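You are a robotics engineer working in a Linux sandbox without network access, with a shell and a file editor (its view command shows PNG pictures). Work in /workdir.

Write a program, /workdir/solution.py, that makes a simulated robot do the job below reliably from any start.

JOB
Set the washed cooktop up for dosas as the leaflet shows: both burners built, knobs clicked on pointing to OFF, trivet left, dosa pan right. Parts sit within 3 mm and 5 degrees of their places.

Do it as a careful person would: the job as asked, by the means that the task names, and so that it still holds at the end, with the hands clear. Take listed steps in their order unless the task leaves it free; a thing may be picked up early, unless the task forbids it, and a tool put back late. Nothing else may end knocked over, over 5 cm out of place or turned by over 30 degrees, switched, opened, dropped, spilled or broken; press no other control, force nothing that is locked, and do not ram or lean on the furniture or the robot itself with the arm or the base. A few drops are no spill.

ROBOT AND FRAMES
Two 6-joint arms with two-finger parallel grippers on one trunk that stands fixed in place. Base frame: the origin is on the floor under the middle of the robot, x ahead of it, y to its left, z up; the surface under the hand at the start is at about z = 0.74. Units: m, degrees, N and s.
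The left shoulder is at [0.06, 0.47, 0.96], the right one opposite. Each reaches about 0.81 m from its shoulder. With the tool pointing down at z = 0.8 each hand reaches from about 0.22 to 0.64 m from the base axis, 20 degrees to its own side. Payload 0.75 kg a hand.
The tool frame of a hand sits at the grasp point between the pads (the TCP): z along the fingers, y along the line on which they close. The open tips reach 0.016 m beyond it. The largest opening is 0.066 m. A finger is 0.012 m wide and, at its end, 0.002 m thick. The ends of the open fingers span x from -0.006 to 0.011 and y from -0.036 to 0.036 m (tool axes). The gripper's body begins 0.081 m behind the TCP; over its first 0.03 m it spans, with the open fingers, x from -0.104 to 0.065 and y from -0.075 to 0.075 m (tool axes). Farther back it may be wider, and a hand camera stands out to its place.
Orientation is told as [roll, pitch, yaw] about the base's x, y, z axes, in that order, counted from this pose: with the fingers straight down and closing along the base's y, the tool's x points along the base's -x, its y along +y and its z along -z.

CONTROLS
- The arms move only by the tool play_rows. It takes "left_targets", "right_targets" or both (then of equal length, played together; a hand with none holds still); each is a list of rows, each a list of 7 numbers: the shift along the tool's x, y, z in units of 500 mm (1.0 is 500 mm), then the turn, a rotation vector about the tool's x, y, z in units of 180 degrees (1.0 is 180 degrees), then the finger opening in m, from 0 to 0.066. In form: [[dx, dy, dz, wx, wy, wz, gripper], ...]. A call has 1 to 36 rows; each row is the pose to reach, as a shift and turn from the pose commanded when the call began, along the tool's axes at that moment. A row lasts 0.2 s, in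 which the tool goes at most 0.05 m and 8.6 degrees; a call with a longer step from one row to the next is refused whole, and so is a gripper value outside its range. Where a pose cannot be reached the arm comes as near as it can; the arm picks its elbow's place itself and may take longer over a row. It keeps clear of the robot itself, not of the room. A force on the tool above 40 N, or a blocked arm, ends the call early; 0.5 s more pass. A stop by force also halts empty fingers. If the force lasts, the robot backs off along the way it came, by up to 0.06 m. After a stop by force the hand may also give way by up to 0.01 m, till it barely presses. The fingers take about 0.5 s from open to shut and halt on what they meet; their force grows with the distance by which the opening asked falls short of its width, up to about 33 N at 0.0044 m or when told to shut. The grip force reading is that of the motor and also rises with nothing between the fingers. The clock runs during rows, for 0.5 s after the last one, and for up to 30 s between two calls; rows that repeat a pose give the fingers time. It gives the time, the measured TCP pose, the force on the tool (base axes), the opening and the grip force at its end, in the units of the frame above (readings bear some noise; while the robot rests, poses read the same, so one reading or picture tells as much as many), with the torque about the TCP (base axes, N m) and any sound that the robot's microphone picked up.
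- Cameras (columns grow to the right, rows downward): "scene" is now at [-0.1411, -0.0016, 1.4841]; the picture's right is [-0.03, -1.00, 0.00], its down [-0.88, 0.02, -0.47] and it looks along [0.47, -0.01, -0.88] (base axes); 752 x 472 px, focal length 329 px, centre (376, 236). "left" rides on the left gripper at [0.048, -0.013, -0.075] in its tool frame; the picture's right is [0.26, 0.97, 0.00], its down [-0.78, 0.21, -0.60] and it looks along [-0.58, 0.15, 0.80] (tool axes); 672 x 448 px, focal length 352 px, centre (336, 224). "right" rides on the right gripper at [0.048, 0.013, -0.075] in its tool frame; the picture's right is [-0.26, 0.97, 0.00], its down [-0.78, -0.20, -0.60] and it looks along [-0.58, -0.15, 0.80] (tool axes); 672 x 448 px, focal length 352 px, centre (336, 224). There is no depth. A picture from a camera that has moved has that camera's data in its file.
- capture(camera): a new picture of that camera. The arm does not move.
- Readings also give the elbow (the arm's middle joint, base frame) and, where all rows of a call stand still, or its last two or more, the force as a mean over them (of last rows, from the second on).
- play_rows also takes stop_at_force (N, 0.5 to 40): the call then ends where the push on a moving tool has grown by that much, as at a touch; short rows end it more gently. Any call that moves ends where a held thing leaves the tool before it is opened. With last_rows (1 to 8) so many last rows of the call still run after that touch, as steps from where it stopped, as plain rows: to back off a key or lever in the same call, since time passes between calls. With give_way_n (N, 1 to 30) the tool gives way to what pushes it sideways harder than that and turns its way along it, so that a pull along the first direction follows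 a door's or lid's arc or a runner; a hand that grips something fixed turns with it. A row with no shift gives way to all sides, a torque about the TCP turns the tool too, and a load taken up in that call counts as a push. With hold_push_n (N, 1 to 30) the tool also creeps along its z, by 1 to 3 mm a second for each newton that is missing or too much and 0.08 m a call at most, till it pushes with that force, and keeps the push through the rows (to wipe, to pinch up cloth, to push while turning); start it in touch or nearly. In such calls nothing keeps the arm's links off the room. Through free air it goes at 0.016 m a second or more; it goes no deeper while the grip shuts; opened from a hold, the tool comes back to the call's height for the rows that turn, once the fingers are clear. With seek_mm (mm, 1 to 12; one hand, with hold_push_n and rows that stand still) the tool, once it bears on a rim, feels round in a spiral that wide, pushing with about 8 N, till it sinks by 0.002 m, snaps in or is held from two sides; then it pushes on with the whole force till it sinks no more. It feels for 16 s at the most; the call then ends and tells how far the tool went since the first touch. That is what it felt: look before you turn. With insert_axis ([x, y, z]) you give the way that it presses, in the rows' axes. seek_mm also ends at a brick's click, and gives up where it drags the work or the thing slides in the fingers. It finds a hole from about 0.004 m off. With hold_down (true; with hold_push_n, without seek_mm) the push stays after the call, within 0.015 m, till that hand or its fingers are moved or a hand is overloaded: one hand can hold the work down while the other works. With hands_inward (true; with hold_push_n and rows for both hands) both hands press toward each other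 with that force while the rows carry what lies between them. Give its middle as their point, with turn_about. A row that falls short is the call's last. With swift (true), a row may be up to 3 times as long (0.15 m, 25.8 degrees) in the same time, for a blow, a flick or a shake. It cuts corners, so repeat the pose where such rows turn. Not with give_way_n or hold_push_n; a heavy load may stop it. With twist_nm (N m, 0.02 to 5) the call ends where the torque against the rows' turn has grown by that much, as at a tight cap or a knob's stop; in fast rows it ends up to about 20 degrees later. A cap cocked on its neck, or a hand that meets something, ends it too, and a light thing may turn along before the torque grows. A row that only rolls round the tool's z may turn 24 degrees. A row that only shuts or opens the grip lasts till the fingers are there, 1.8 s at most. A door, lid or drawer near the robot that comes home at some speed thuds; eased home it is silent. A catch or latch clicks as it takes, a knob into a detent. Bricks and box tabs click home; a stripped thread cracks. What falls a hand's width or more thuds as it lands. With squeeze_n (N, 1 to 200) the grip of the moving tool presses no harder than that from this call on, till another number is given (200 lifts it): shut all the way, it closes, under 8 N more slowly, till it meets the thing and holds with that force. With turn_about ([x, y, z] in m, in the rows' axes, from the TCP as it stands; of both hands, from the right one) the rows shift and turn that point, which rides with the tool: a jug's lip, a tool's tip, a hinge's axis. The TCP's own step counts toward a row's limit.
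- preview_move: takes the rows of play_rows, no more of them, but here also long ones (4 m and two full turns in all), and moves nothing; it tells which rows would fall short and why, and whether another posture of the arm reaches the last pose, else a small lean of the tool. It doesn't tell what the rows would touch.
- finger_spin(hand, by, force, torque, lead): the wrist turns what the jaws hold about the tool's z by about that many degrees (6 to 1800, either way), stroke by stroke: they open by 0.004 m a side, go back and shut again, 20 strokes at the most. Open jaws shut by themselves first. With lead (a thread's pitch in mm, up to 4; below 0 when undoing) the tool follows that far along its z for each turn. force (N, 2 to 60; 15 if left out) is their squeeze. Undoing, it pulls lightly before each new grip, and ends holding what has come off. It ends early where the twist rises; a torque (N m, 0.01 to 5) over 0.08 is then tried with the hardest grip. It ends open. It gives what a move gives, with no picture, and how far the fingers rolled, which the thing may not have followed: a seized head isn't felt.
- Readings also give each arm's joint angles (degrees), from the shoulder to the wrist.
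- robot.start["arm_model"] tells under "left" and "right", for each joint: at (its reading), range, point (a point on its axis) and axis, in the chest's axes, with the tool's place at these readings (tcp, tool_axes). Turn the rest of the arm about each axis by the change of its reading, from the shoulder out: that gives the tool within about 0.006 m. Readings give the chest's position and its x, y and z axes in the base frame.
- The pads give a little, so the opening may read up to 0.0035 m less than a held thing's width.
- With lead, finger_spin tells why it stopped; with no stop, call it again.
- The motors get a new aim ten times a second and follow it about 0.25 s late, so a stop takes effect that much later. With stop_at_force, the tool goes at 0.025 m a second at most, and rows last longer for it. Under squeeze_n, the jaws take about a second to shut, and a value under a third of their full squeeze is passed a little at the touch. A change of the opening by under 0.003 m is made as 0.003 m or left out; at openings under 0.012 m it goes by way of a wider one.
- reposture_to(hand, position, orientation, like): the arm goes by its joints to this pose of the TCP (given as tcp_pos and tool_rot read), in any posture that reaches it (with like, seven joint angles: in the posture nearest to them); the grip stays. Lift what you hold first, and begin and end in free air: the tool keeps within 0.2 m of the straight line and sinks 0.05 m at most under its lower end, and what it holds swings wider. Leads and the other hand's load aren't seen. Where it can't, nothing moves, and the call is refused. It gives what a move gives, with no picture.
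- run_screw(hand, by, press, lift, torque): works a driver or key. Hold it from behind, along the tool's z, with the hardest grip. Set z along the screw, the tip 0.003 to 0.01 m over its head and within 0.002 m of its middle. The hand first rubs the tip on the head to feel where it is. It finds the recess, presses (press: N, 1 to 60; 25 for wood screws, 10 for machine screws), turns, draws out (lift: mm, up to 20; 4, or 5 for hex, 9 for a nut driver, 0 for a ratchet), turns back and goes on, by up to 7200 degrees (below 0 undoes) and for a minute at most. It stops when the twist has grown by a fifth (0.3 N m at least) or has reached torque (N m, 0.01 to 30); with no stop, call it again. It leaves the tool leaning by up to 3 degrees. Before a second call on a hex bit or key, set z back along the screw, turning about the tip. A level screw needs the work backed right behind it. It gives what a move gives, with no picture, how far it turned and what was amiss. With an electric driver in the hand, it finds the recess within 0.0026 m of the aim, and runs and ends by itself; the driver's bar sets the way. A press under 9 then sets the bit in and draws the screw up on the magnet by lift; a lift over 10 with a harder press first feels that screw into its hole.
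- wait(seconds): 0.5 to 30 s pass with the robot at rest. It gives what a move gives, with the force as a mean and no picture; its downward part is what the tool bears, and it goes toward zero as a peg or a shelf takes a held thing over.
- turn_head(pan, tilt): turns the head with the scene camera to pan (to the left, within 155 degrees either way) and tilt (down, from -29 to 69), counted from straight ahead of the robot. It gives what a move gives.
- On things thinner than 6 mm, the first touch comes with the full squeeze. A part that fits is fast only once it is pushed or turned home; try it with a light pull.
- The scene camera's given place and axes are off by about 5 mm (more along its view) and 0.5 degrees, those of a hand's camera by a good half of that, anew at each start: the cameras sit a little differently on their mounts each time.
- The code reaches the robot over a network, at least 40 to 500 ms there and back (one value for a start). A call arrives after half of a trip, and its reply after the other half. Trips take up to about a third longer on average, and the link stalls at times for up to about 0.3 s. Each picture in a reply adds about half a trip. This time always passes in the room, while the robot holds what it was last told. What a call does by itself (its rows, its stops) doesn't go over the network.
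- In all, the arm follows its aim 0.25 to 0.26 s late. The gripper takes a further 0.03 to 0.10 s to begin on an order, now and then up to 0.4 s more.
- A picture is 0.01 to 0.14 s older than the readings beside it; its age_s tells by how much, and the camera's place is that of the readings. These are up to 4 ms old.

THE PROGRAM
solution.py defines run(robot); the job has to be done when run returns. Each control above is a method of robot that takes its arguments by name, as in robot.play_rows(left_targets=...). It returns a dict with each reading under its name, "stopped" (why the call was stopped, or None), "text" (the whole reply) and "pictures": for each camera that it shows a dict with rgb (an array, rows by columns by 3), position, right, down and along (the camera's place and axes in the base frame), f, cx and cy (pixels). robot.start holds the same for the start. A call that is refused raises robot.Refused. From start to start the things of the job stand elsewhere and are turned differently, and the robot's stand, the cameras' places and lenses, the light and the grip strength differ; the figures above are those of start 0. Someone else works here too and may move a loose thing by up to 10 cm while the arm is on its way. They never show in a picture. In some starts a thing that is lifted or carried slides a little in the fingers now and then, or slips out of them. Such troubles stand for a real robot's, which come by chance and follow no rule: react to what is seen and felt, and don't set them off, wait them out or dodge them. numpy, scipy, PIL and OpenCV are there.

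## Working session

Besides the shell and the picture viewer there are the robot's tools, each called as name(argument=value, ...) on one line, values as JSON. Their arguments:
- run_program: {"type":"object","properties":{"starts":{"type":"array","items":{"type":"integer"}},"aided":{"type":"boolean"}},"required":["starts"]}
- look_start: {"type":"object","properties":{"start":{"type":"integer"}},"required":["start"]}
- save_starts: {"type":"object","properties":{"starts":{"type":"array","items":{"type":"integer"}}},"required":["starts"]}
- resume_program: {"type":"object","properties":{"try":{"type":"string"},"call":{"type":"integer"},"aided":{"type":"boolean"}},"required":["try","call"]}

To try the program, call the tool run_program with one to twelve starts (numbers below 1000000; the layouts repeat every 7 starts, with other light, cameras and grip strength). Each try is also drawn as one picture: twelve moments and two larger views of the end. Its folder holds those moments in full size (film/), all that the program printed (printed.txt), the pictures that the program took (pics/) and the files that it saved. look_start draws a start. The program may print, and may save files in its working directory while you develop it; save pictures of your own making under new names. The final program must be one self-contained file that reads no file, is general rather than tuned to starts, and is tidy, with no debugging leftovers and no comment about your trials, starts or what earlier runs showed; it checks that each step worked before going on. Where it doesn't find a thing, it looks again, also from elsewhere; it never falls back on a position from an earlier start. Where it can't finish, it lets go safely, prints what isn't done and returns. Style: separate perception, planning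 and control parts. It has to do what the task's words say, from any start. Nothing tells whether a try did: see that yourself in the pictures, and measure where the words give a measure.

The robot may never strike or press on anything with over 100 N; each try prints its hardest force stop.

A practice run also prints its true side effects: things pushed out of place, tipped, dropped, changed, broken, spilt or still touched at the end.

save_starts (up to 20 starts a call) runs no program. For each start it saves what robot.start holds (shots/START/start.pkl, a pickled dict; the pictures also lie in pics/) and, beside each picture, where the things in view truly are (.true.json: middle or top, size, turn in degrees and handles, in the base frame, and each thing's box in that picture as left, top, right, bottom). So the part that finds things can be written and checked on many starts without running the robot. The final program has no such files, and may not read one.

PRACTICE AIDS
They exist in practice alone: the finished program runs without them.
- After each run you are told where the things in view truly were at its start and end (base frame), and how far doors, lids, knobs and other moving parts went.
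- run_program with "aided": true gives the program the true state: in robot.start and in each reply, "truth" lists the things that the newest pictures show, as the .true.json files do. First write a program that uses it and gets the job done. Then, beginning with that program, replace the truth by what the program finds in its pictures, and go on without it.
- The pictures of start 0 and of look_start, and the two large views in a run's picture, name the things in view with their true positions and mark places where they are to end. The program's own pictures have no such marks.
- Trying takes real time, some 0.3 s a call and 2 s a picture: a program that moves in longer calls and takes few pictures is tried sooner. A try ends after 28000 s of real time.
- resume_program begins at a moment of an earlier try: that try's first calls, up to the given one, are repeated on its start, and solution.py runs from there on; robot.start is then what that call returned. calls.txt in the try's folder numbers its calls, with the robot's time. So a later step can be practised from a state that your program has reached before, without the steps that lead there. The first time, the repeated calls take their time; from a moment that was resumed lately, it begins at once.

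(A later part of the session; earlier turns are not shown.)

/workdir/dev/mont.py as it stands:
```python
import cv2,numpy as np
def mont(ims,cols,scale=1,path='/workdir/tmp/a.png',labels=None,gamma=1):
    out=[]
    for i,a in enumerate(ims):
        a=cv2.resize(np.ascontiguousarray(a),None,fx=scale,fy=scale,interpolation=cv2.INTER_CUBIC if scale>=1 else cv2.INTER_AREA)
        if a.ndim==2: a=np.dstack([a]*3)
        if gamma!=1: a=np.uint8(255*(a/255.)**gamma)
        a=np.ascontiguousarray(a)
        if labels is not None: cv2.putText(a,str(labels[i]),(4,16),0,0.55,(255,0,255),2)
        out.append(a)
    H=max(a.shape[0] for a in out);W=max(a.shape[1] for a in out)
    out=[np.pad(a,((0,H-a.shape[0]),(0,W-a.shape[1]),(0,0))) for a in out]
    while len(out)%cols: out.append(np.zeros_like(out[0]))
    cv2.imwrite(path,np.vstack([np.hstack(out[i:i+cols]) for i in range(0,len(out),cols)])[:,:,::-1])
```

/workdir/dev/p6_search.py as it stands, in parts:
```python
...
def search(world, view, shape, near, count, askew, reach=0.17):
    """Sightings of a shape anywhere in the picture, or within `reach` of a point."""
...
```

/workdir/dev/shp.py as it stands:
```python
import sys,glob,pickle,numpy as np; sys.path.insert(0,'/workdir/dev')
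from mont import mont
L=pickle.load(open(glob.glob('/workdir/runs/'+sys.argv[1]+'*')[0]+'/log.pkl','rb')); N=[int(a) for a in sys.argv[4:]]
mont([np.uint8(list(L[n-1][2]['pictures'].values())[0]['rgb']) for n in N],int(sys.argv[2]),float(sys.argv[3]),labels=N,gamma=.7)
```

```bash
cd /workdir; cat > tmp/atgrip.py <<'E'
import sys,re,glob,collections
import numpy as np
D=collections.defaultdict(list)
for f in sorted(sum([glob.glob(f'runs/{p}*/log.txt') for p in sys.argv[1:]],[])):
    kind=None
    for l in open(f):
        m=re.search(r'===== (left|right) (.*?) (left|right) (adjust)?',l)
        if m: kind=m.group(2)+(' adj' if m.group(4) else '')
        m=re.search(r'at grip \[(.*?)\] dz (\S+)',l)
        if m:
            v=list(map(float,m.group(1).split()))
            D[kind].append((float(m.group(2)),v[0],v[1],f.split('/')[1],l[1:5]))
for k,v in D.items():
    a=np.array([x[:3] for x in v])
    print(k,len(v),'dz pct',np.percentile(a[:,0],[0,2,10,50,90,98,100]).round(1),'|x|',np.percentile(abs(a[:,1]),[50,90,98,100]).round(1),'|y|',np.percentile(abs(a[:,2]),[50,90,98,100]).round(1))
    print('    lowest',[(x[0],x[3],x[4]) for x in sorted(v)[:3]])
E
python3 tmp/atgrip.py 069 070 071 072 073
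```

```text
burner cup 46 dz pct [-3.9 -3.3 -2.8 -1.7 -0.9 -0.5 -0.3] |x| [1.1 2.3 3.6 4.1] |y| [0.7 1.9 2.1 2.1]
    lowest [(-3.86, '069_start4', '362 '), (-3.29, '073_start47', '77 2'), (-3.07, '073_start54', '39 1')]
drip tray 38 dz pct [-1.2 -1.  -0.9  0.   1.1  1.3  1.4] |x| [0.6 1.7 2.  2. ] |y| [0.4 1.1 1.8 1.8]
    lowest [(-1.17, '073_start51', '83 2'), (-0.985, '072_start44', '79 2'), (-0.973, '072_start39', '79 2')]
drip tray adj 29 dz pct [-3.6 -3.1 -2.5 -0.6  0.5  1.1  1.2] |x| [1.2 2.7 3.1 3.2] |y| [0.7 1.6 1.9 2. ]
    lowest [(-3.56, '072_start41', '145 '), (-2.79, '073_start49', '104 '), (-2.64, '072_start37', '100 ')]
burner crown 37 dz pct [0.1 0.1 0.4 0.9 1.6 2.  2. ] |x| [1.  2.2 2.7 3.2] |y| [1.  1.9 2.8 3.5]
    lowest [(0.132, '073_start56', '172 '), (0.152, '073_start55', '153 '), (0.328, '072_start44', '183 ')]
knob 39 dz pct [-3.4 -2.7 -2.2 -1.3 -0.5  0.3  1.2] |x| [0.6 1.7 2.  2. ] |y| [0.6 1.8 2.6 2.6]
    lowest [(-3.38, '073_start53', '232 '), (-2.42, '073_start47', '224 '), (-2.37, '073_start56', '244 ')]
pan support 55 dz pct [-6.9 -4.5 -2.6 -1.5 -0.6  0.3  0.9] |x| [0.9 2.1 2.7 2.8] |y| [0.6 1.4 2.3 2.5]
    lowest [(-6.94, '073_start56', '296 '), (-4.54, '072_start38', '295 '), (-3.99, '072_start42', '271 ')]
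trivet 79 dz pct [-2.8 -2.7 -2.4 -1.   0.   0.3  1.2] |x| [0.6 1.4 2.4 3. ] |y| [0.9 2.  2.5 2.6]
    lowest [(-2.81, '073_start53', '400 '), (-2.7, '072_start40', '379 '), (-2.67, '072_start42', '399 ')]
knob adj 3 dz pct [-2.3 -2.3 -2.2 -1.6 -0.5 -0.3 -0.2] |x| [0.5 1.6 1.8 1.9] |y| [0.2 0.7 0.8 0.8]
    lowest [(-2.32, '073_start52', '248 '), (-1.56, '072_start38', '254 '), (-0.198, '072_start43', '244 ')]
pan support adj 1 dz pct [-1. -1. -1. -1. -1. -1. -1.] |x| [0.2 0.2 0.2 0.2] |y| [0.5 0.5 0.5 0.5]
    lowest [(-0.973, '072_start44', '306 ')]
```

```bash
cd /workdir; python3 dev/shp.py 073_start50 2 1 53 55 58 60; grep -i -A12 "side effect\|moved\|someone" runs/073_start50/printed.txt | head -30; cat dev/p5_world.py
```

```text
from p4_shapes import *  #dev

# ======================================================================================
# Perception 3: one Kalman filter for the poses of the things and the errors of arms and cameras.
# ======================================================================================

FIT_FLOOR = spread(0.15, 0.05)


def leeway(shape, shift_mm, lean_deg, yaw_deg):
    """The spread of a part's pose; a round part's yaw doesn't matter."""
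    return spread(shift_mm, (lean_deg, lean_deg, yaw_deg if shape.period else 0.05))


def slack(held, shift_mm, turn_deg):
    """The spread of a held part's pose, from how it may shift and turn about the fingertips, in tool axes."""
    return carry_spread(spread(shift_mm, turn_deg), inverse(held) @ pose((0.004, 0, 0.008))) + FIT_FLOOR


class HeadCamera:
    name, least_merit = "scene", 1.3
    prior = spread((5, 5, 8), 0.5)

    def __init__(self):
        self.errors = np.zeros(6)

    def viewpoint(self, picture, errors):
        return picture.camera @ nudge(errors)


class Hand:
    """Where a hand and its camera truly are. `errors` holds the joints' zero offsets, the flex of shoulder
    and elbow, fixed nudges of the arm's foot and tool, and a nudge that only holds near the present posture."""
    least_merit = 1.15
    FOOT, TOOL, LOCAL = slice(8, 14), slice(14, 20), slice(20, 26)
    LOCAL_SPREAD = spread(0.45, 0.15)
    prior = block_diag(np.diag([1.5, 1.3, 1.3, 2.5, 2.5, 3.2, 0.25, 0.3]) ** 2,
                       spread((3, 3, 2), 0.1), spread(0.8, 0.25), LOCAL_SPREAD)

    def __init__(self, name, start):
        self.name, self.side = name, SIDES[name]
        self.linkage = Linkage(self.side, np.add(start["chest position"], start["arm_model"][name]["point"][1]))
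        self.mount = self.told_mount = nominal_mount(self.side)
        camera = Picture(start["pictures"][name]).camera
        self.reading_offset = (read_tool(start, name) @ self.told_mount - camera)[:3, 3]
        self.errors = np.zeros(len(self.prior))
        self.last_joints = np.zeros(6)

    def offsets(self, joints, errors):
        return errors[:6] + np.r_[0, errors[6:8], 0, 0, 0] * gravity_sag(joints)

    def tool(self, joints, errors=None):
        errors = self.errors if errors is None else errors
        ideal = self.linkage.tool(joints + self.offsets(joints, errors))
        return nudge(errors[self.FOOT]) @ ideal @ nudge(errors[self.TOOL] + errors[self.LOCAL])

    def joints_for(self, tool):
        """The joint readings at which the hand truly has this pose."""
        foot, tip = nudge(self.errors[self.FOOT]), nudge(self.errors[self.TOOL] + self.errors[self.LOCAL])
        ideal = self.linkage.joints(inverse(foot) @ tool @ inverse(tip))
        return ideal - self.offsets(ideal, self.errors)

    def joints_in(self, picture):
        return self.linkage.joints(shifted(picture.camera, self.reading_offset) @ inverse(self.told_mount))

    def viewpoint(self, picture, errors):
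        return self.tool(self.joints_in(picture), errors) @ self.mount

    def find_mount(self, pictures, gap):
        """Fits the camera's seat to the fingers, which stay dark while the background changes."""
        backdrop = pictures[0].with_pixels(np.percentile([picture.rgb for picture in pictures], 80, axis=0))
        expected = inverse(nominal_mount(self.side))
        covariance = carry_spread(MOUNT_SPREAD, inverse(expected))
        fit = locate(backdrop, Fingers(gap), expected, covariance, count=6)
        for _ in range(2):
            fit = refine(backdrop, Fingers(gap), fit.pose, expected, covariance, reaches=(8, 5, 3, 2, 1.5, 1.5))
        log("mount", self.name, fit.support, difference(inverse(expected), inverse(fit.pose)) / U6)  #dev
        if fit.support > 0.6:
            self.mount = inverse(fit.pose)
        return fit.support > 0.6


def read_tool(readings, name):
    rotation = Rotation.from_euler("xyz", readings[name + "_tool_rot"], degrees=True).as_matrix()
    return pose(readings[name + "_tcp_pos"], rotation @ FINGERS_DOWN)


@dataclass(eq=False)
class Thing:
    """`pose` is in the base frame (None while unknown), but in the tool frame while a hand holds it."""
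    shape: object
    pose: np.ndarray = None
    holder: Hand = None
    fallen: bool = False
    prior = np.zeros((6, 6))


@dataclass
class View:
    picture: Picture
    camera: object
    gap: float = 0.0

    @property
    def eye(self):
        return self.camera.viewpoint(self.picture, self.camera.errors)


class World:
    def __init__(self, start, shapes):
        self.head = HeadCamera()
        self.hands = {name: Hand(name, start) for name in SIDES}
        self.cooktop = Thing(Cooktop())
        self.parts = [Thing(shape) for shape in shapes]
        self.cameras = [self.head, *self.hands.values()]
        members = self.cameras + [self.cooktop] + self.parts
        ends = np.cumsum([len(member.prior) for member in members])
        self.span = {member: np.arange(end - len(member.prior), end) for member, end in zip(members, ends)}
        self.covariance = block_diag(*(member.prior for member in members))

    @property
    def table_height(self):
        return self.cooktop.pose[2, 3] - Cooktop.ABOVE_TABLE

    def put(self, thing, where, covariance, holder=None):
        """Starts a thing's estimate afresh. That of a free part is relative to the cooktop."""
        thing.pose, thing.holder = where, holder
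        own, cooktop = self.span[thing], self.span[self.cooktop]
        free = holder is None and thing is not self.cooktop
        tie = adjoint(inverse(where) @ self.cooktop.pose) if free else np.zeros((6, 6))
        self.covariance[own, :] = tie @ self.covariance[cooktop, :]
        self.covariance[:, own] = self.covariance[:, cooktop] @ tie.T
        self.loosen(thing, covariance)

    def loosen(self, thing, covariance):
        self.covariance[np.ix_(self.span[thing], self.span[thing])] += covariance

    def fade_local_error(self, hand, joints):
        kept = np.exp(-np.abs(joints - hand.last_joints).max() / 30)
        hand.last_joints = joints
        hand.errors[hand.LOCAL] *= kept
        local = self.span[hand][hand.LOCAL]
        self.covariance[local, :] *= kept
        self.covariance[:, local] *= kept
        self.covariance[np.ix_(local, local)] += (1 - kept ** 2) * hand.LOCAL_SPREAD

    def view(self, picture, camera, gap=0.0):
        if camera is not self.head:
            self.fade_local_error(camera, camera.joints_in(picture))
            picture.blocked = widened(Fingers(gap).cover(picture, inverse(camera.mount)), 4)
        return View(picture, camera, gap)

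    def relative(self, view, thing, errors):
        """The thing's pose in the camera's frame."""
        if thing.holder is not None:
            return inverse(thing.holder.mount) @ thing.pose
        return inverse(view.camera.viewpoint(view.picture, errors)) @ thing.pose

    def predict(self, view, thing):
        """Where the thing should show, how sure that is, and how it depends on the filter's state."""
        errors = view.camera.errors
        expected = self.relative(view, thing, errors)
        slopes = np.zeros((6, len(self.covariance)))
        slopes[:, self.span[thing]] = np.eye(6)
        if thing.holder is None:
            for index, step in zip(self.span[view.camera], np.eye(len(errors)) * 1e-5):
                slopes[:, index] = difference(expected, self.relative(view, thing, errors + step)) / 1e-5
        return expected, slopes @ self.covariance @ slopes.T + FIT_FLOOR, slopes

    def hidden(self, view, top, counts):
        """The pixels where the robot, or one of the things that count, may cover what ends at the height `top`."""
        mask, from_base = np.zeros_like(view.picture.blocked), inverse(view.eye)
        for other in filter(counts, [self.cooktop] + self.parts):
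            if other.pose is None or other.holder not in (None, view.camera):
                continue
            placed = other.pose if other.holder is None else view.eye @ inverse(other.holder.mount) @ other.pose
            for hull in other.shape.hulls:
                points = apply(placed, hull)
                if points[:, 2].max() > top - 0.002 and not (other is self.cooktop and top > placed[2, 3] - 0.02):
                    paint_hull(mask, view.picture, apply(from_base, points))
        if top < PLATFORM[0, 2] - 0.01:
            paint_hull(mask, view.picture, apply(from_base, PLATFORM))
        return widened(mask, 2) | view.picture.blocked

    def share_in_sight(self, view, thing):
        """How much of the thing's outline the picture should show."""
        expected = self.relative(view, thing, view.camera.errors)
        if expected[2, 3] < 0.02:
            return 0.0
        outline = thing.shape.outline(inverse(expected)[:3, 3])
        return len(Trace(view.picture, outline, expected, self.mask_for(view, thing)).pixels) / max(len(outline), 1)

    def mask_for(self, view, thing):
        expected = self.relative(view, thing, view.camera.errors)
        return self.hidden(view, (view.eye @ expected)[2, 3] + thing.shape.height, lambda other: other is not thing)

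    def match(self, view, thing):
        """How well the thing's outline fits the picture, without taking anything in."""
        return locate(view.picture, thing.shape, *self.predict(view, thing)[:2], self.mask_for(view, thing)).merit

    def observe(self, view, thing, strictness=1.0):
        """Looks for the thing where it is expected and, if it shows there, takes in what is seen."""
        expected, covariance, slopes = self.predict(view, thing)
        mask = self.mask_for(view, thing)
        fit = locate(view.picture, thing.shape, expected, covariance, mask)
        good = fit.support >= strictness * thing.shape.least_support and fit.length >= 12 and fit.surprise < 5.5
        log_fit(self, view, thing, expected, fit, mask, good)  #dev
        if not good:
            return None
        if fit.surprise > 0.5 and norm(difference(expected, fit.pose)[:3]) > 5 * MM:
            self.correct(self.covariance @ slopes.T @ np.linalg.solve(covariance, difference(expected, fit.pose)))
            expected, covariance, slopes = self.predict(view, thing)
            fit = refine(view.picture, thing.shape, fit.pose, expected, covariance, mask, (2, 1.5))
        gain = self.covariance @ slopes.T @ np.linalg.inv(covariance)
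        self.correct(gain @ difference(expected, fit.pose))
        self.covariance -= gain @ (covariance - fit.covariance) @ gain.T
        self.covariance = (self.covariance + self.covariance.T) / 2
        return fit

    def correct(self, step):
        for camera in self.cameras:
            camera.errors += step[self.span[camera]]
        for thing in [self.cooktop] + self.parts:
            if thing.pose is not None:
                thing.pose = thing.pose @ nudge(step[self.span[thing]])
```

View /workdir/tmp/a.png

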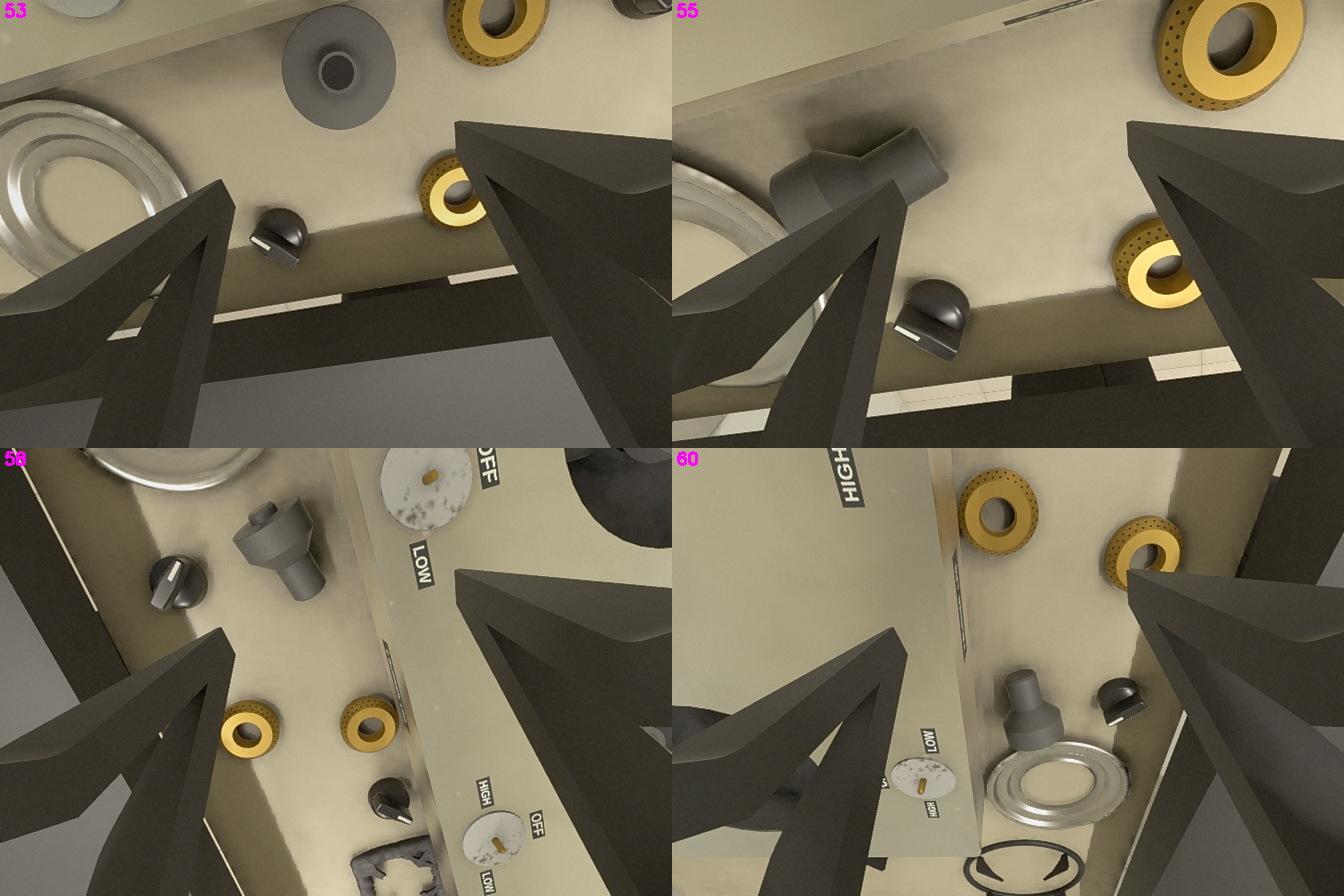

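```bash
cd /workdir; cat tmp/traygap.py; python3 tmp/traygap.py 070 071 072 073 2>&1 | tail -70 | cut -c1-200
```

```text
import re,glob,sys
for run in sys.argv[1:]:
  for d in sorted(glob.glob('/workdir/runs/'+run+'*')):
    L=open(d+'/log.txt').read().split('=====')
    for b in L[1:]:
        h=b.split('\n')[0]
        if 'tray' not in h or 'adjust' in h: continue
        g=lambda p:(re.findall(p,b)+[''])[0]
        print(d[-11:],h.split()[0][0],h.split()[3][0],g(r'tilt (\S+)'),'from',g(r'rock from \[\s*\S+\s+(\S+)'),g(r'rock from \[.*\] (\S+)'),'rocked',g(r'rocked \[.*\] (\S+)'),'gap',g(r'\] gap (\S+) \d'),'|',*['%s rx %s'%(a,c.split()[3]) for a,c in re.findall(r'gap (\S+) in hand \[([^\]]*)\]',b)],'sup',g(r'tray held \S+ sup (\S+)'),'true',g(r'TRUTH lifted.*tilt (\d+)'),'est',g(r'TRUTH lifted.*lean (\S+)'),g('(SETBACK.{25})'))
072_start37 l l 0 from 1.44 41.2 rocked 43.2 gap 43 | 43 rx 1.18 43 rx 0.08 sup 0.56 true 6 est 6.76 
072_start37 r r 0 from 2.05 41.8 rocked 42.8 gap 42.5 | 42.7 rx 0.43 42.7 rx 0.62 sup 0.695 true 6 est 6.05 
072_start38 l l 5 from -5.23 40.7 rocked 42.3 gap 42.1 | 37.8 rx 5.2 sup 0.473 true 27 est 6.42 SETBACK in put stopped in row 16
072_start38 l l 5 from 0.34 41.1 rocked 41.5 gap 41.3 | 41.3 rx 2.91 41.3 rx 2.96 sup 0.571 true 6 est 5.27 
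072_start38 r r 0 from -0.17 41 rocked 41.7 gap 41.5 | 41.5 rx 0.43 41.5 rx 0.18 sup 0.731 true 6 est 5.61 
072_start39 l l 0 from 1.57 41.6 rocked 42.9 gap 42.6 | 42.9 rx -0.52 42.9 rx -0.39 sup 0.615 true 6 est 4.88 
072_start39 r r 0 from 3.78 41.3 rocked 42.6 gap 42.2 | 42.6 rx 0.75 42.6 rx 0.72 sup 0.671 true 6 est 6.45 
072_start40 l l 5 from 0.56 40.8 rocked 42.1 gap 41.9 | 41.9 rx 2.18 41.9 rx 1.83 sup 0.497 true 6 est 5.95 
072_start40 r r 0 from 3.45 40.6 rocked 41.6 gap 41.3 | 41.3 rx 0.25 41.3 rx 0.08 sup 0.693 true 6 est 5.37 
072_start41 l l 5 from 2.57 40.8 rocked 42.3 gap 42 | 41.7 rx 4.4 41.7 rx 4.6 sup 0.754 true 7 est 6.66 
072_start41 r r 0 from 1.58 39.9 rocked 41.1 gap 40.8 | 40.8 rx 0.07 40.8 rx -0.11 sup 0.748 true 6 est 5.51 
072_start42 l l 5 from -5.99 40.5 rocked 42.2 gap 42.1 | 42.1 rx 5.64 41.9 rx 4.6 sup 0.543 true 6 est 4.75 
072_start42 r r 0 from 3.78 41.8 rocked 42.1 gap 41.9 | 41.9 rx -1.47 41.9 rx 0.46 sup 0.727 true 6 est 7.15 
072_start43 l l 5 from -3.96 40.5 rocked 42.2 gap 41.9 | 42.1 rx 4.89 41.9 rx 5.26 sup 0.493 true 6 est 4.12 
072_start43 r r 0 from 0.24 40.3 rocked 41.8 gap 41.4 | 41.4 rx -0.25 41.4 rx -0.48 sup 0.703 true 6 est 5.8 
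072_start44 l l 0 from 1.79 41.5 rocked 43.2 gap 42.9 | 42.9 rx 1.02 42 rx 1.14 sup 0.567 true 6 est 6.57 
072_start44 r r 0 from 1.37 41.5 rocked 42.9 gap 42.6 | 42.6 rx -0.18 42.6 rx 1.07 sup 0.627 true 6 est 5.6 
073_start45 l l 5 from -1.56 40.3 rocked 42 gap 41.8 | 41.8 rx 5.61 20 rx 4.71 sup 0.537 true 6 est 6.5 SETBACK in put the grip doesn't 
073_start46 l l 0 from 1.38 41.4 rocked 42.9 gap 42.6 | 42.6 rx -0.24 42.6 rx -0.2 sup 0.624 true 6 est 5.38 
073_start46 r r 0 from 2.03 41.1 rocked 42.9 gap 42.9 | 42.9 rx 0.14 42.9 rx 0.08 sup 0.69 true 6 est 6.09 
073_start47 l l 5 from 0.9 41 rocked 42.5 gap 42.1 | 42.1 rx 4.26 42.1 rx 4.44 sup 0.656 true 6 est 5.71 
073_start47 r r 0 from -3.4 41.3 rocked 42.9 gap 42.9 | 42.9 rx 0.47 42.9 rx 0.22 sup 0.661 true 6 est 4.64 
073_start48 l l 5 from -3.02 41.4 rocked 42.5 gap 42.5 | 42.5 rx 4.75 42.2 rx 5.1 sup 0.636 true 6 est 6.17 
073_start48 r r 0 from -0.51 40 rocked 41.1 gap 40.7 | 41.1 rx 0.14 40.7 rx -0.13 sup 0.718 true 6 est 5.65 
073_start49 l l 5 from -5.83 40.3 rocked 41.8 gap 41.8 | 41.8 rx 4.89 41.8 rx 3.77 sup 0.526 true 6 est 4.6 
073_start49 r r 0 from -1.72 41.8 rocked 42.5 gap 42.1 | 42.1 rx -2.06 42.1 rx -0.91 sup 0.727 true 6 est 7.4 
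073_start51 l l 0 from -1.82 41.2 rocked 43 gap 43 | 43 rx -0.26 43 rx -0.2 sup 0.66 true 5 est 5.04 
073_start51 r r 0 from 1.5 41.4 rocked 43 gap 42.8 | 42.8 rx 0.05 42.8 rx 0.2 sup 0.686 true 6 est 5.81 
073_start52 l l 5 from 1.85 40 rocked 41.8 gap 41.8 | 41.8 rx 5.68 41.8 rx 6.02 sup 0.645 true 6 est 6.11 
073_start52 r r 0 from -0.63 40.7 rocked 41.4 gap 41 | 41 rx 0.48 41 rx 0.02 sup 0.658 true 7 est 5.6 
073_start53 l l 0 from 2.29 41.6 rocked 43 gap 42.8 | 42.8 rx 0.62 42.8 rx -0.27 sup 0.523 true 6 est 7.12 
073_start53 r r 0 from 1. 40.9 rocked 42.3 gap 42.3 | 42.3 rx 0.3 42.3 rx 0.22 sup 0.685 true 6 est 5.89 
073_start54 l l 5 from 3.57 40.7 rocked 42.6 gap 42.3 | 42.3 rx 8.55 42.3 rx 9.08 sup 0.596 true 8 est 7.39 
073_start54 r r 0 from -0.19 41.4 rocked 43 gap 43 | 43 rx 0.92 43 rx 0.77 sup 0.698 true 6 est 5.05 
073_start55 l l 5 from -4.53 41.2 rocked 42.6 gap 42.4 | 42.4 rx 1.51 42.4 rx 1.46 sup 0.509 true 6 est 5.58 
073_start55 r r 0 from -0.13 39.8 rocked 40.8 gap 40.8 | 40.8 rx 0.02 40.8 rx -0.2 sup 0.752 true 6 est 5.33 
073_start56 l l 5 from   rocked  gap  | sup  true  est  SETBACK the drip tray is not whe
073_start56 l l 0 from 6.35 41.4 rocked 43.3 gap 43 | 43 rx 0.2 43 rx 0.5 sup 0.615 true 5 est 4.66 
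073_start56 r r 0 from 3.79 42 rocked 41.6 gap 41.4 | 41.4 rx -1.94 41.4 rx 0.06 sup 0.704 true 6 est 7.43 
```

```bash
cd /workdir; grep -v "settle\|sighting\|short" runs/073_start45/log.txt | awk -F'[][ ]' '($2>=68 && $2<=105)' | cut -c1-200 | head -80; cat dev/p7_paths.py
```

```text
[69 211s]   fit right cooktop  OK sup 0.933 len 121 sur 1.09 [ 0.61  0.09  0.36  0.04 -0.11 -0.01] sd [0.43 0.13 0.29 0.12 0.14 0.16]
[69 211s]   fit right burner cup held OK sup 0.793 len 197 sur 0.383 [ 0.28 -0.01  0.29  0.01 -0.26  0.  ] sd [0.15 0.16 0.05 0.15 0.14 3.93]
[69 211s] gap 57.1 in hand [ 0.82  0.07  0.77  0.11 -0.03  0.08] [-8.9, -4.0, -3.2]
[71 214s]   fit right cooktop  OK sup 0.922 len 113 sur 1.08 [ 0.07 -0.21 -0.19  0.03  0.    0.01] sd [0.44 0.14 0.25 0.1  0.14 0.16]
[71 214s]   fit right burner cup held OK sup 0.745 len 197 sur 0.0778 [-0.02  0.03  0.01  0.02  0.01 -0.  ] sd [0.14 0.15 0.06 0.14 0.13 3.94]
[71 214s] INHAND hover true [-0.6  -0.16 23.22] est [ 0.31 -0.01 23.56]
[71 214s] TRUTH hover Cup [ 586. -186.  836.] z [799. 873.] yaw -41 tilt 1 | est-true [-1.    0.1   1.72] dyaw 0 lean 0.271
[75 222s] down [ 1.19  0.64 -0.38] [0.03 0.03 0.14] [2.2, 0.6, -1.1]
[77 224s] INHAND down true [ 0.19  0.24 22.85] est [ 0.31 -0.01 23.56]
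[77 224s] TRUTH down Cup [ 586. -185.  801.] z [764. 837.] yaw -41 tilt 0 | est-true [-1.73 -0.15  1.16] dyaw 0 lean 0.0869
[81 232s]   fit right cooktop  OK sup 0.698 len 293 sur 0.724 [-0.23 -0.21  0.04  0.02  0.05 -0.02] sd [0.38 0.08 0.26 0.1  0.13 0.15]
[81 232s]   fit right burner cup  OK sup 0.858 len 220 sur 0.369 [-0.1  -0.35 -0.11 -0.03  0.18 -0.  ] sd [0.4  0.41 0.21 0.36 0.36 0.16]
[81 232s] MISFIT right burner cup [ 0.21 -0.3  -0.09] lean 0.181 yaw 0
[81 232s] TRUTH left Cup [ 585. -185.  800.] z [764. 837.] yaw -41 tilt 0 | est-true [-1.62 -0.75  2.29] dyaw 0 lean 0.2
[81 232s] CHECKPOINT 81
[81 232s] ===== left drip tray left  tilt 5 32.2 w 43 cost 6.15 goal [  0.  135.  -10.9] 20
[84 243s]   fit left drip tray  OK sup 0.453 len 357 sur 1.3 [-0.2  -0.41 -0.94  0.   -0.08  0.02] sd [0.13 0.17 0.28 0.18 0.19 0.18]
[86 246s]   fit left drip tray  OK sup 0.531 len 234 sur 0.957 [ 0.16 -0.49  0.17 -0.03  0.05  0.02] sd [0.16 0.15 0.26 0.16 0.19 0.18]
[86 246s] TRUTH before Tray [280. 222. 747.] z [740. 754.] yaw -91 tilt 0 | est-true [-0.53  0.14  1.17] dyaw 0 lean 0.0965
[87 250s] at grip [-0.24 -0.89  0.17  0.14 -0.21 -0.07] dz -0.147
[89 254s] rock from [ 0.49 -1.56  0.31  0.13  0.09  0.14] 40.3
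[90 260s] rocked [-0.02 -0.77 -1.04  0.37 -0.12 -0.16] 42
[91 261s] gap 41.8 32.3
[91 261s] aside [ 4.34 24.62 12.  ]
[93 265s]   fit left drip tray held OK sup 0.537 len 138 sur 2.42 [ 0.55 -0.53  0.21  5.61  2.54  0.87] sd [0.47 0.26 0.69 0.24 0.54 1.23]
[93 265s] gap 41.8 in hand [ 0.52 -0.54  0.18  5.61  2.54  0.87] [2.0, -1.5, -1.5]
[93 265s] INHAND lifted true [  2.08 -62.56 -14.66] est [  1.22 -63.44 -14.75]
[93 265s] TRUTH lifted Tray [282. 242. 794.] z [773. 815.] yaw -91 tilt 6 | est-true [-0.86 -1.03  0.98] dyaw 0 lean 6.5
[95 271s]   fit left cooktop  OK sup 0.685 len 59 sur 0.64 [ 0.12 -0.14  0.39 -0.03 -0.01  0.02] sd [0.5  0.34 0.35 0.11 0.14 0.14]
[95 271s]   fit left drip tray held OK sup 0.314 len 106 sur 0.745 [-0.27  0.67 -0.38 -0.9  -0.58 -0.37] sd [0.64 0.35 0.85 0.46 0.63 1.31]
[95 271s] gap 20 in hand [ 0.23  0.15 -0.1   4.71  1.97  0.48] [-2.5, -4.8, 6.8]
[97 274s]   fit left cooktop  OK sup 0.64 len 58 sur 0.68 [-0.02  0.18 -0.1   0.03  0.01  0.02] sd [0.49 0.34 0.33 0.1  0.14 0.14]
[97 274s]   fit left drip tray held BAD sup 0.237 len 112 sur 0.432 [-0.07  0.14  0.13 -0.16 -0.06 -0.08] sd [0.65 0.38 0.84 0.4  0.66 1.33]
[97 274s]   fit left drip tray held OK sup 0.373 len 112 sur 1.6 [ 0.51  2.88  2.79 -5.02 -2.95 -1.66] sd [0.91 0.43 1.3  0.47 1.11 2.  ]
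[97 274s] WIDER drip tray 0
[97 274s] INHAND wider true [ 12.22 -54.17  19.67] est [  4.81 -60.83 -16.82]
[97 274s] TRUTH wider Tray [589.  81. 873.] z [776. 971.] yaw -61 tilt 50 | est-true [-21.83  -5.35  31.93] dyaw 0 lean 32.7
[97 274s] SETBACK in put the grip doesn't hold 24.4
[98 275s] SETBACK the grip doesn't hold
[99 278s] MISSING drip tray [581.06  82.32 885.82]
[103 288s]   fit left cooktop  OK sup 0.571 len 497 sur 0.773 [-0.32  0.5  -0.33  0.11  0.03 -0.03] sd [0.07 0.11 0.16 0.07 0.08 0.03]
[103 288s]   fit left burner cup  OK sup 0.698 len 141 sur 0.693 [ 0.2  -0.09  0.13  0.02  0.01 -0.01] sd [0.17 0.16 0.27 0.1  0.11 0.09]
[103 288s]   fit left drip tray  OK sup 0.443 len 546 sur 1.82 [-1.7  -0.05 -4.85  0.88  7.74  0.  ] sd [0.11 0.09 0.42 0.39 0.29 0.09]
[103 288s] found Tray [589.43  91.08 823.76] 0.134 7.12 1.59 True
[105 292s]   fit left cooktop  BAD sup 0.436 len 315 sur 0.998 [ 0.3  -0.12 -0.3   0.05 -0.02  0.1 ] sd [0.16 0.13 0.17 0.06 0.1  0.06]
[105 292s]   fit left burner cup  OK sup 0.785 len 167 sur 2.47 [ 0.1  -0.11  1.18 -0.02  0.   -0.  ] sd [0.18 0.18 0.33 0.14 0.15 0.16]
[105 292s]   fit left drip tray  OK sup 0.317 len 633 sur 3.89 [ 0.72  0.41 -1.8   0.18 -0.34  0.01] sd [0.1  0.1  0.22 0.31 0.24 0.16]
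[105 292s] MISFIT left drip tray [ 6.37  7.   -2.26] lean 6.77 yaw 0
[105 292s] TRUTH left Tray [592.  92. 833.] z [818. 847.] yaw -70 tilt 3 | est-true [-1.48 -1.04 -3.61] dyaw 0 lean 6.81
[105 292s] SETBACK no grip on the drip tray is in reach
from p6_search import *  #dev

# ======================================================================================
# Planning 1: what stands in the way, and paths that keep clear of it.
# ======================================================================================

OPEN = 0.066
FINGERTIP = np.array([0.0042, 0.0, 0.016])
EASE = 0.012 * UP


def lattice(xs, ys, zs, step=0.015):
    axes = [np.linspace(low, high, int(np.ceil((high - low) / step)) + 1) for low, high in (xs, ys, zs)]
    return block(*axes)


def shell(xs, ys, zs):
    points = lattice(xs, ys, zs)
    return points[np.isclose(points[:, :, None], np.array([xs, ys, zs])).any((1, 2))]


BODY = np.vstack([shell((-0.104, 0.065), (-0.075, 0.075), (-0.115, -0.081)),
                  shell((0.03, 0.07), (-0.035, 0.035), (-0.1, -0.066)),
                  lattice((-0.11, 0.07), (-0.06, 0.06), (-0.15, -0.15), 0.03),
                  lattice((-0.05, 0.05), (-0.05, 0.05), (-0.24, -0.24), 0.05)])


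def finger_points(gap, shares=(0, 0.1, 0.2, 0.35, 0.5, 0.75, 1, 1.25)):
    """Points along the edges of both fingers, in the tool frame."""
    tip = np.array([(-0.6, 0, 16), (9, 0, 16), (9, 2.5, 16), (-0.6, 2.5, 16)])
    root = np.array([(-21, 5, -40), (21, 5, -40), (21, 27, -40), (-21, 27, -40)])
    points = np.vstack([tip + share * (root - tip) for share in shares])
    return np.vstack([Fingers(gap).points(points, side) for side in (-1, 1)])


class Relief:
    """The height of the table and of all that stands on it, as a map."""
    CELL, CORNER, SIZE = 0.0025, np.array([-0.3, -1.0]), (600, 800)

    def __init__(self, world, without=()):
        cooktop = world.cooktop.pose
        self.heights = np.full(self.SIZE, world.table_height, np.float32)
        self.paint(apply(cooktop, Cooktop.hulls[0]))
        for y in (-Cooktop.BURNER_Y, Cooktop.BURNER_Y):
            self.paint(apply(cooktop, rim_points(Cooktop.WELL_RADIUS, Cooktop.SOCKET_TOP, 40, (0, y))), sunk=True)
            self.paint(apply(cooktop, rim_points(0.004, 0.017, 8, (Cooktop.DIAL_X, y))))
        for hull in Cooktop.SURROUNDINGS:
            self.paint(apply(cooktop, hull))
        for hull in (PLATFORM, *ARM_BASES):
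            self.paint(hull)
        for part in world.parts:
            if part.pose is not None and part.holder is None and part not in without:
                for hull in part.shape.hulls:
                    self.paint(apply(part.pose, hull))
        self._widened = {}

    def cells(self, points):
        return np.rint((points[..., :2] - self.CORNER) / self.CELL).astype(np.int32)

    def paint(self, hull, sunk=False):
        cells = self.cells(hull).clip(0, np.subtract(self.SIZE, 1))
        low, high = cells.min(0), cells.max(0) + 1
        patch, top = self.heights[low[0]:high[0], low[1]:high[1]], hull[:, 2].max()
        mask = np.zeros(patch.shape, np.uint8)
        cv2.fillConvexPoly(mask, cv2.convexHull(np.int32((cells - low)[:, ::-1])), 1)
        patch[(mask > 0) & (sunk | (patch < top))] = top

    def above(self, points, berth):
        """The points' heights over the highest thing within `berth` of each."""
        radius = round(berth / self.CELL)
        if radius not in self._widened:
            self._widened[radius] = widened(self.heights, radius)
        cells = self.cells(points).clip(0, np.subtract(self.SIZE, 1))
        return points[..., 2] - self._widened[radius][cells[..., 0], cells[..., 1]]


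def leg_through(hand, tools):
    """The joints through tool poses that lie close together, or None if they leave the arm's range."""
    leg = [hand.joints_for(tool) for tool in tools]
    margins = [joint_margin(joints) for joints in leg]
    if not min(margins) > min(margins[0] - 2, -4) or np.abs(np.diff(leg, axis=0)).max() > 60:
        return None
    return np.array(leg)


def improved(joints, miss, free):
    """The joints after a step of the free ones that makes `miss(joints)` least."""
    steps = np.eye(6)[free]
    slopes = np.array([miss(joints + 0.01 * step) - miss(joints) for step in steps]).T / 0.01
    return joints - np.linalg.lstsq(slopes, miss(joints), rcond=None)[0] @ steps


def with_joint_at_rest(hand, leg, resting):
    """A leg that takes the fingertips the same way; the hand turns a little instead of that joint."""
    def miss(joints):
        here = hand.tool(joints)
        return np.r_[apply(here, FINGERTIP) - apply(wanted, FINGERTIP), 0.02 * difference(wanted, here)[3:]]

    steps, free = [leg[0]], np.delete(range(6), resting)
    for wanted in map(hand.tool, leg[1:]):
        steps.append(reduce(lambda joints, _: improved(joints, miss, free), range(3), steps[-1]))
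    return np.array(steps)


def straight(hand, first, last):
    shift, rotation = last[:3, 3] - first[:3, 3], turn_vector(first[:3, :3].T @ last[:3, :3])
    shares = np.linspace(0, 1, 2 + int(norm(shift) / 0.02 + norm(rotation) / 0.15))
    return leg_through(hand, [pose(first[:3, 3] + s * shift, first[:3, :3] @ turn(s * rotation)) for s in shares])


def sweep(hand, first, last, steady=False):
    """The joints from one pose to another at an even height; if `steady`, with no more tilting than is needed."""
    ends = [hand.joints_for(first), hand.joints_for(last)]
    if joint_margin(ends[1]) < -4:
        return None
    leg = []
    for share in np.linspace(0, 1, 3 + int(np.abs(ends[1] - ends[0]).max() / 5)):
        joints = ends[0] + share * (ends[1] - ends[0])
        tool = hand.tool(joints)
        if steady:
            wrist, level = apply(tool, (0, 0, -HAND)), unit(first[2, :3] + share * (last[2, :3] - first[2, :3]))
            axes = turn(np.cross(tool[:3, :3] @ level, UP)) @ tool[:3, :3]
            tool = pose(wrist + HAND * axes[:, 2], axes)
        tool[2, 3] = first[2, 3] + share * (last[2, 3] - first[2, 3])
        evened = hand.joints_for(tool)
        leg.append(evened if joint_margin(evened) > -4 and np.abs(evened - joints).max() < 40 else joints)
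    return np.array(leg)


def raised(hand, tool, height):
    """The pose lifted to a height, and drawn toward the shoulder where that is out of reach."""
    lifted = shifted(tool, UP * max(height - tool[2, 3], 0))
    inward = unit(hand.linkage.shoulder - apply(lifted, (0, 0, -HAND))) * [1, 1, 0]
    for back in np.arange(0, 0.1, 0.01):
        if joint_margin(hand.joints_for(shifted(lifted, back * inward))) > 0:
            return shifted(lifted, back * inward)
    return lifted


def route(hand, relief, first, last, carried=None, clearance=0.02):
    """Legs that lead up, across as low as is clear, and down again; None if there are none."""
    points = np.vstack([BODY, finger_points(OPEN)])
    if carried is not None:
        points = np.vstack([points, apply(carried.pose, carried.shape.skin)])
    height = min(first[2, 3], last[2, 3])
    while height < 1.25:
        start, end = raised(hand, first, height), raised(hand, last, height)
        legs = [straight(hand, first, start), sweep(hand, start, end, carried is not None), straight(hand, end, last)]
        if any(leg is None for leg in legs):
            return None
        between = np.vstack([legs[1], (legs[1][1:] + legs[1][:-1]) / 2])
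        room = min(relief.above(apply(hand.tool(joints), points), 0.015).min() for joints in between)
        if room >= clearance:
            return legs
        height += np.clip(clearance - room, 0.01, 0.03)
    return None


def way_out(relief, shape, part_pose):
    """The least shift that eases a part off the table and out from under and beside whatever stands higher."""
    points = apply(part_pose, shape.skin) + EASE
    for distance in np.arange(0, 0.041, 0.005) if part_pose[2, 3] < relief.heights.min() + 0.02 else ():
        shifts = [distance * rot_z(heading)[:, 0] for heading in range(0, 360, 20)]
        clear = [shift for shift in shifts if relief.above(points + shift, 0.0075).min() > 0]
        if clear:
            return clear[np.argmax(np.array(clear) @ np.mean(clear, axis=0))] + EASE
    return EASE


def tool_facing(heading, tilt, spin):
    """Tool axes with the fingers leaning by `tilt` toward `heading`, then rolled by `spin`."""
    return rot_z(heading) @ rot_y(-tilt) @ rot_z(spin) @ FINGERS_DOWN


def heading_to(hand, point):
    x, y = point[:2] - hand.linkage.shoulder[:2]
    return math.atan2(y, x) / DEG


def viewpoints(hand, relief, target, distance, elevation=80, heading=None):
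    """Tool poses, best first, from which the camera sees a point clear of the fingers."""
    sight = hand.mount[:3, :3] @ unit(np.array([0, -0.12, 1]))
    points, found = np.vstack([BODY, finger_points(OPEN)]), []
    for tilt in range(-30, 61, 10):
        for spin in range(-165, 166, 15):
            axes = tool_facing(heading_to(hand, target), tilt, spin)
            way = axes @ sight
            tool = pose(target - distance * way - axes @ hand.mount[:3, 3], axes)
            margin = joint_margin(hand.joints_for(tool))
            if margin > 3 and relief.above(apply(tool, points), 0.02).min() > 0.03:
                cost = abs(math.asin(-way[2]) / DEG - elevation) + 0.04 * abs(spin) + max(12 - margin, 0)
                if heading is not None:
                    cost += 0.3 * abs(wrap(math.atan2(way[1], way[0]) / DEG - heading))
                found.append((cost, tool))
    return [tool for _, tool in sorted(found, key=lambda entry: entry[0])]
```

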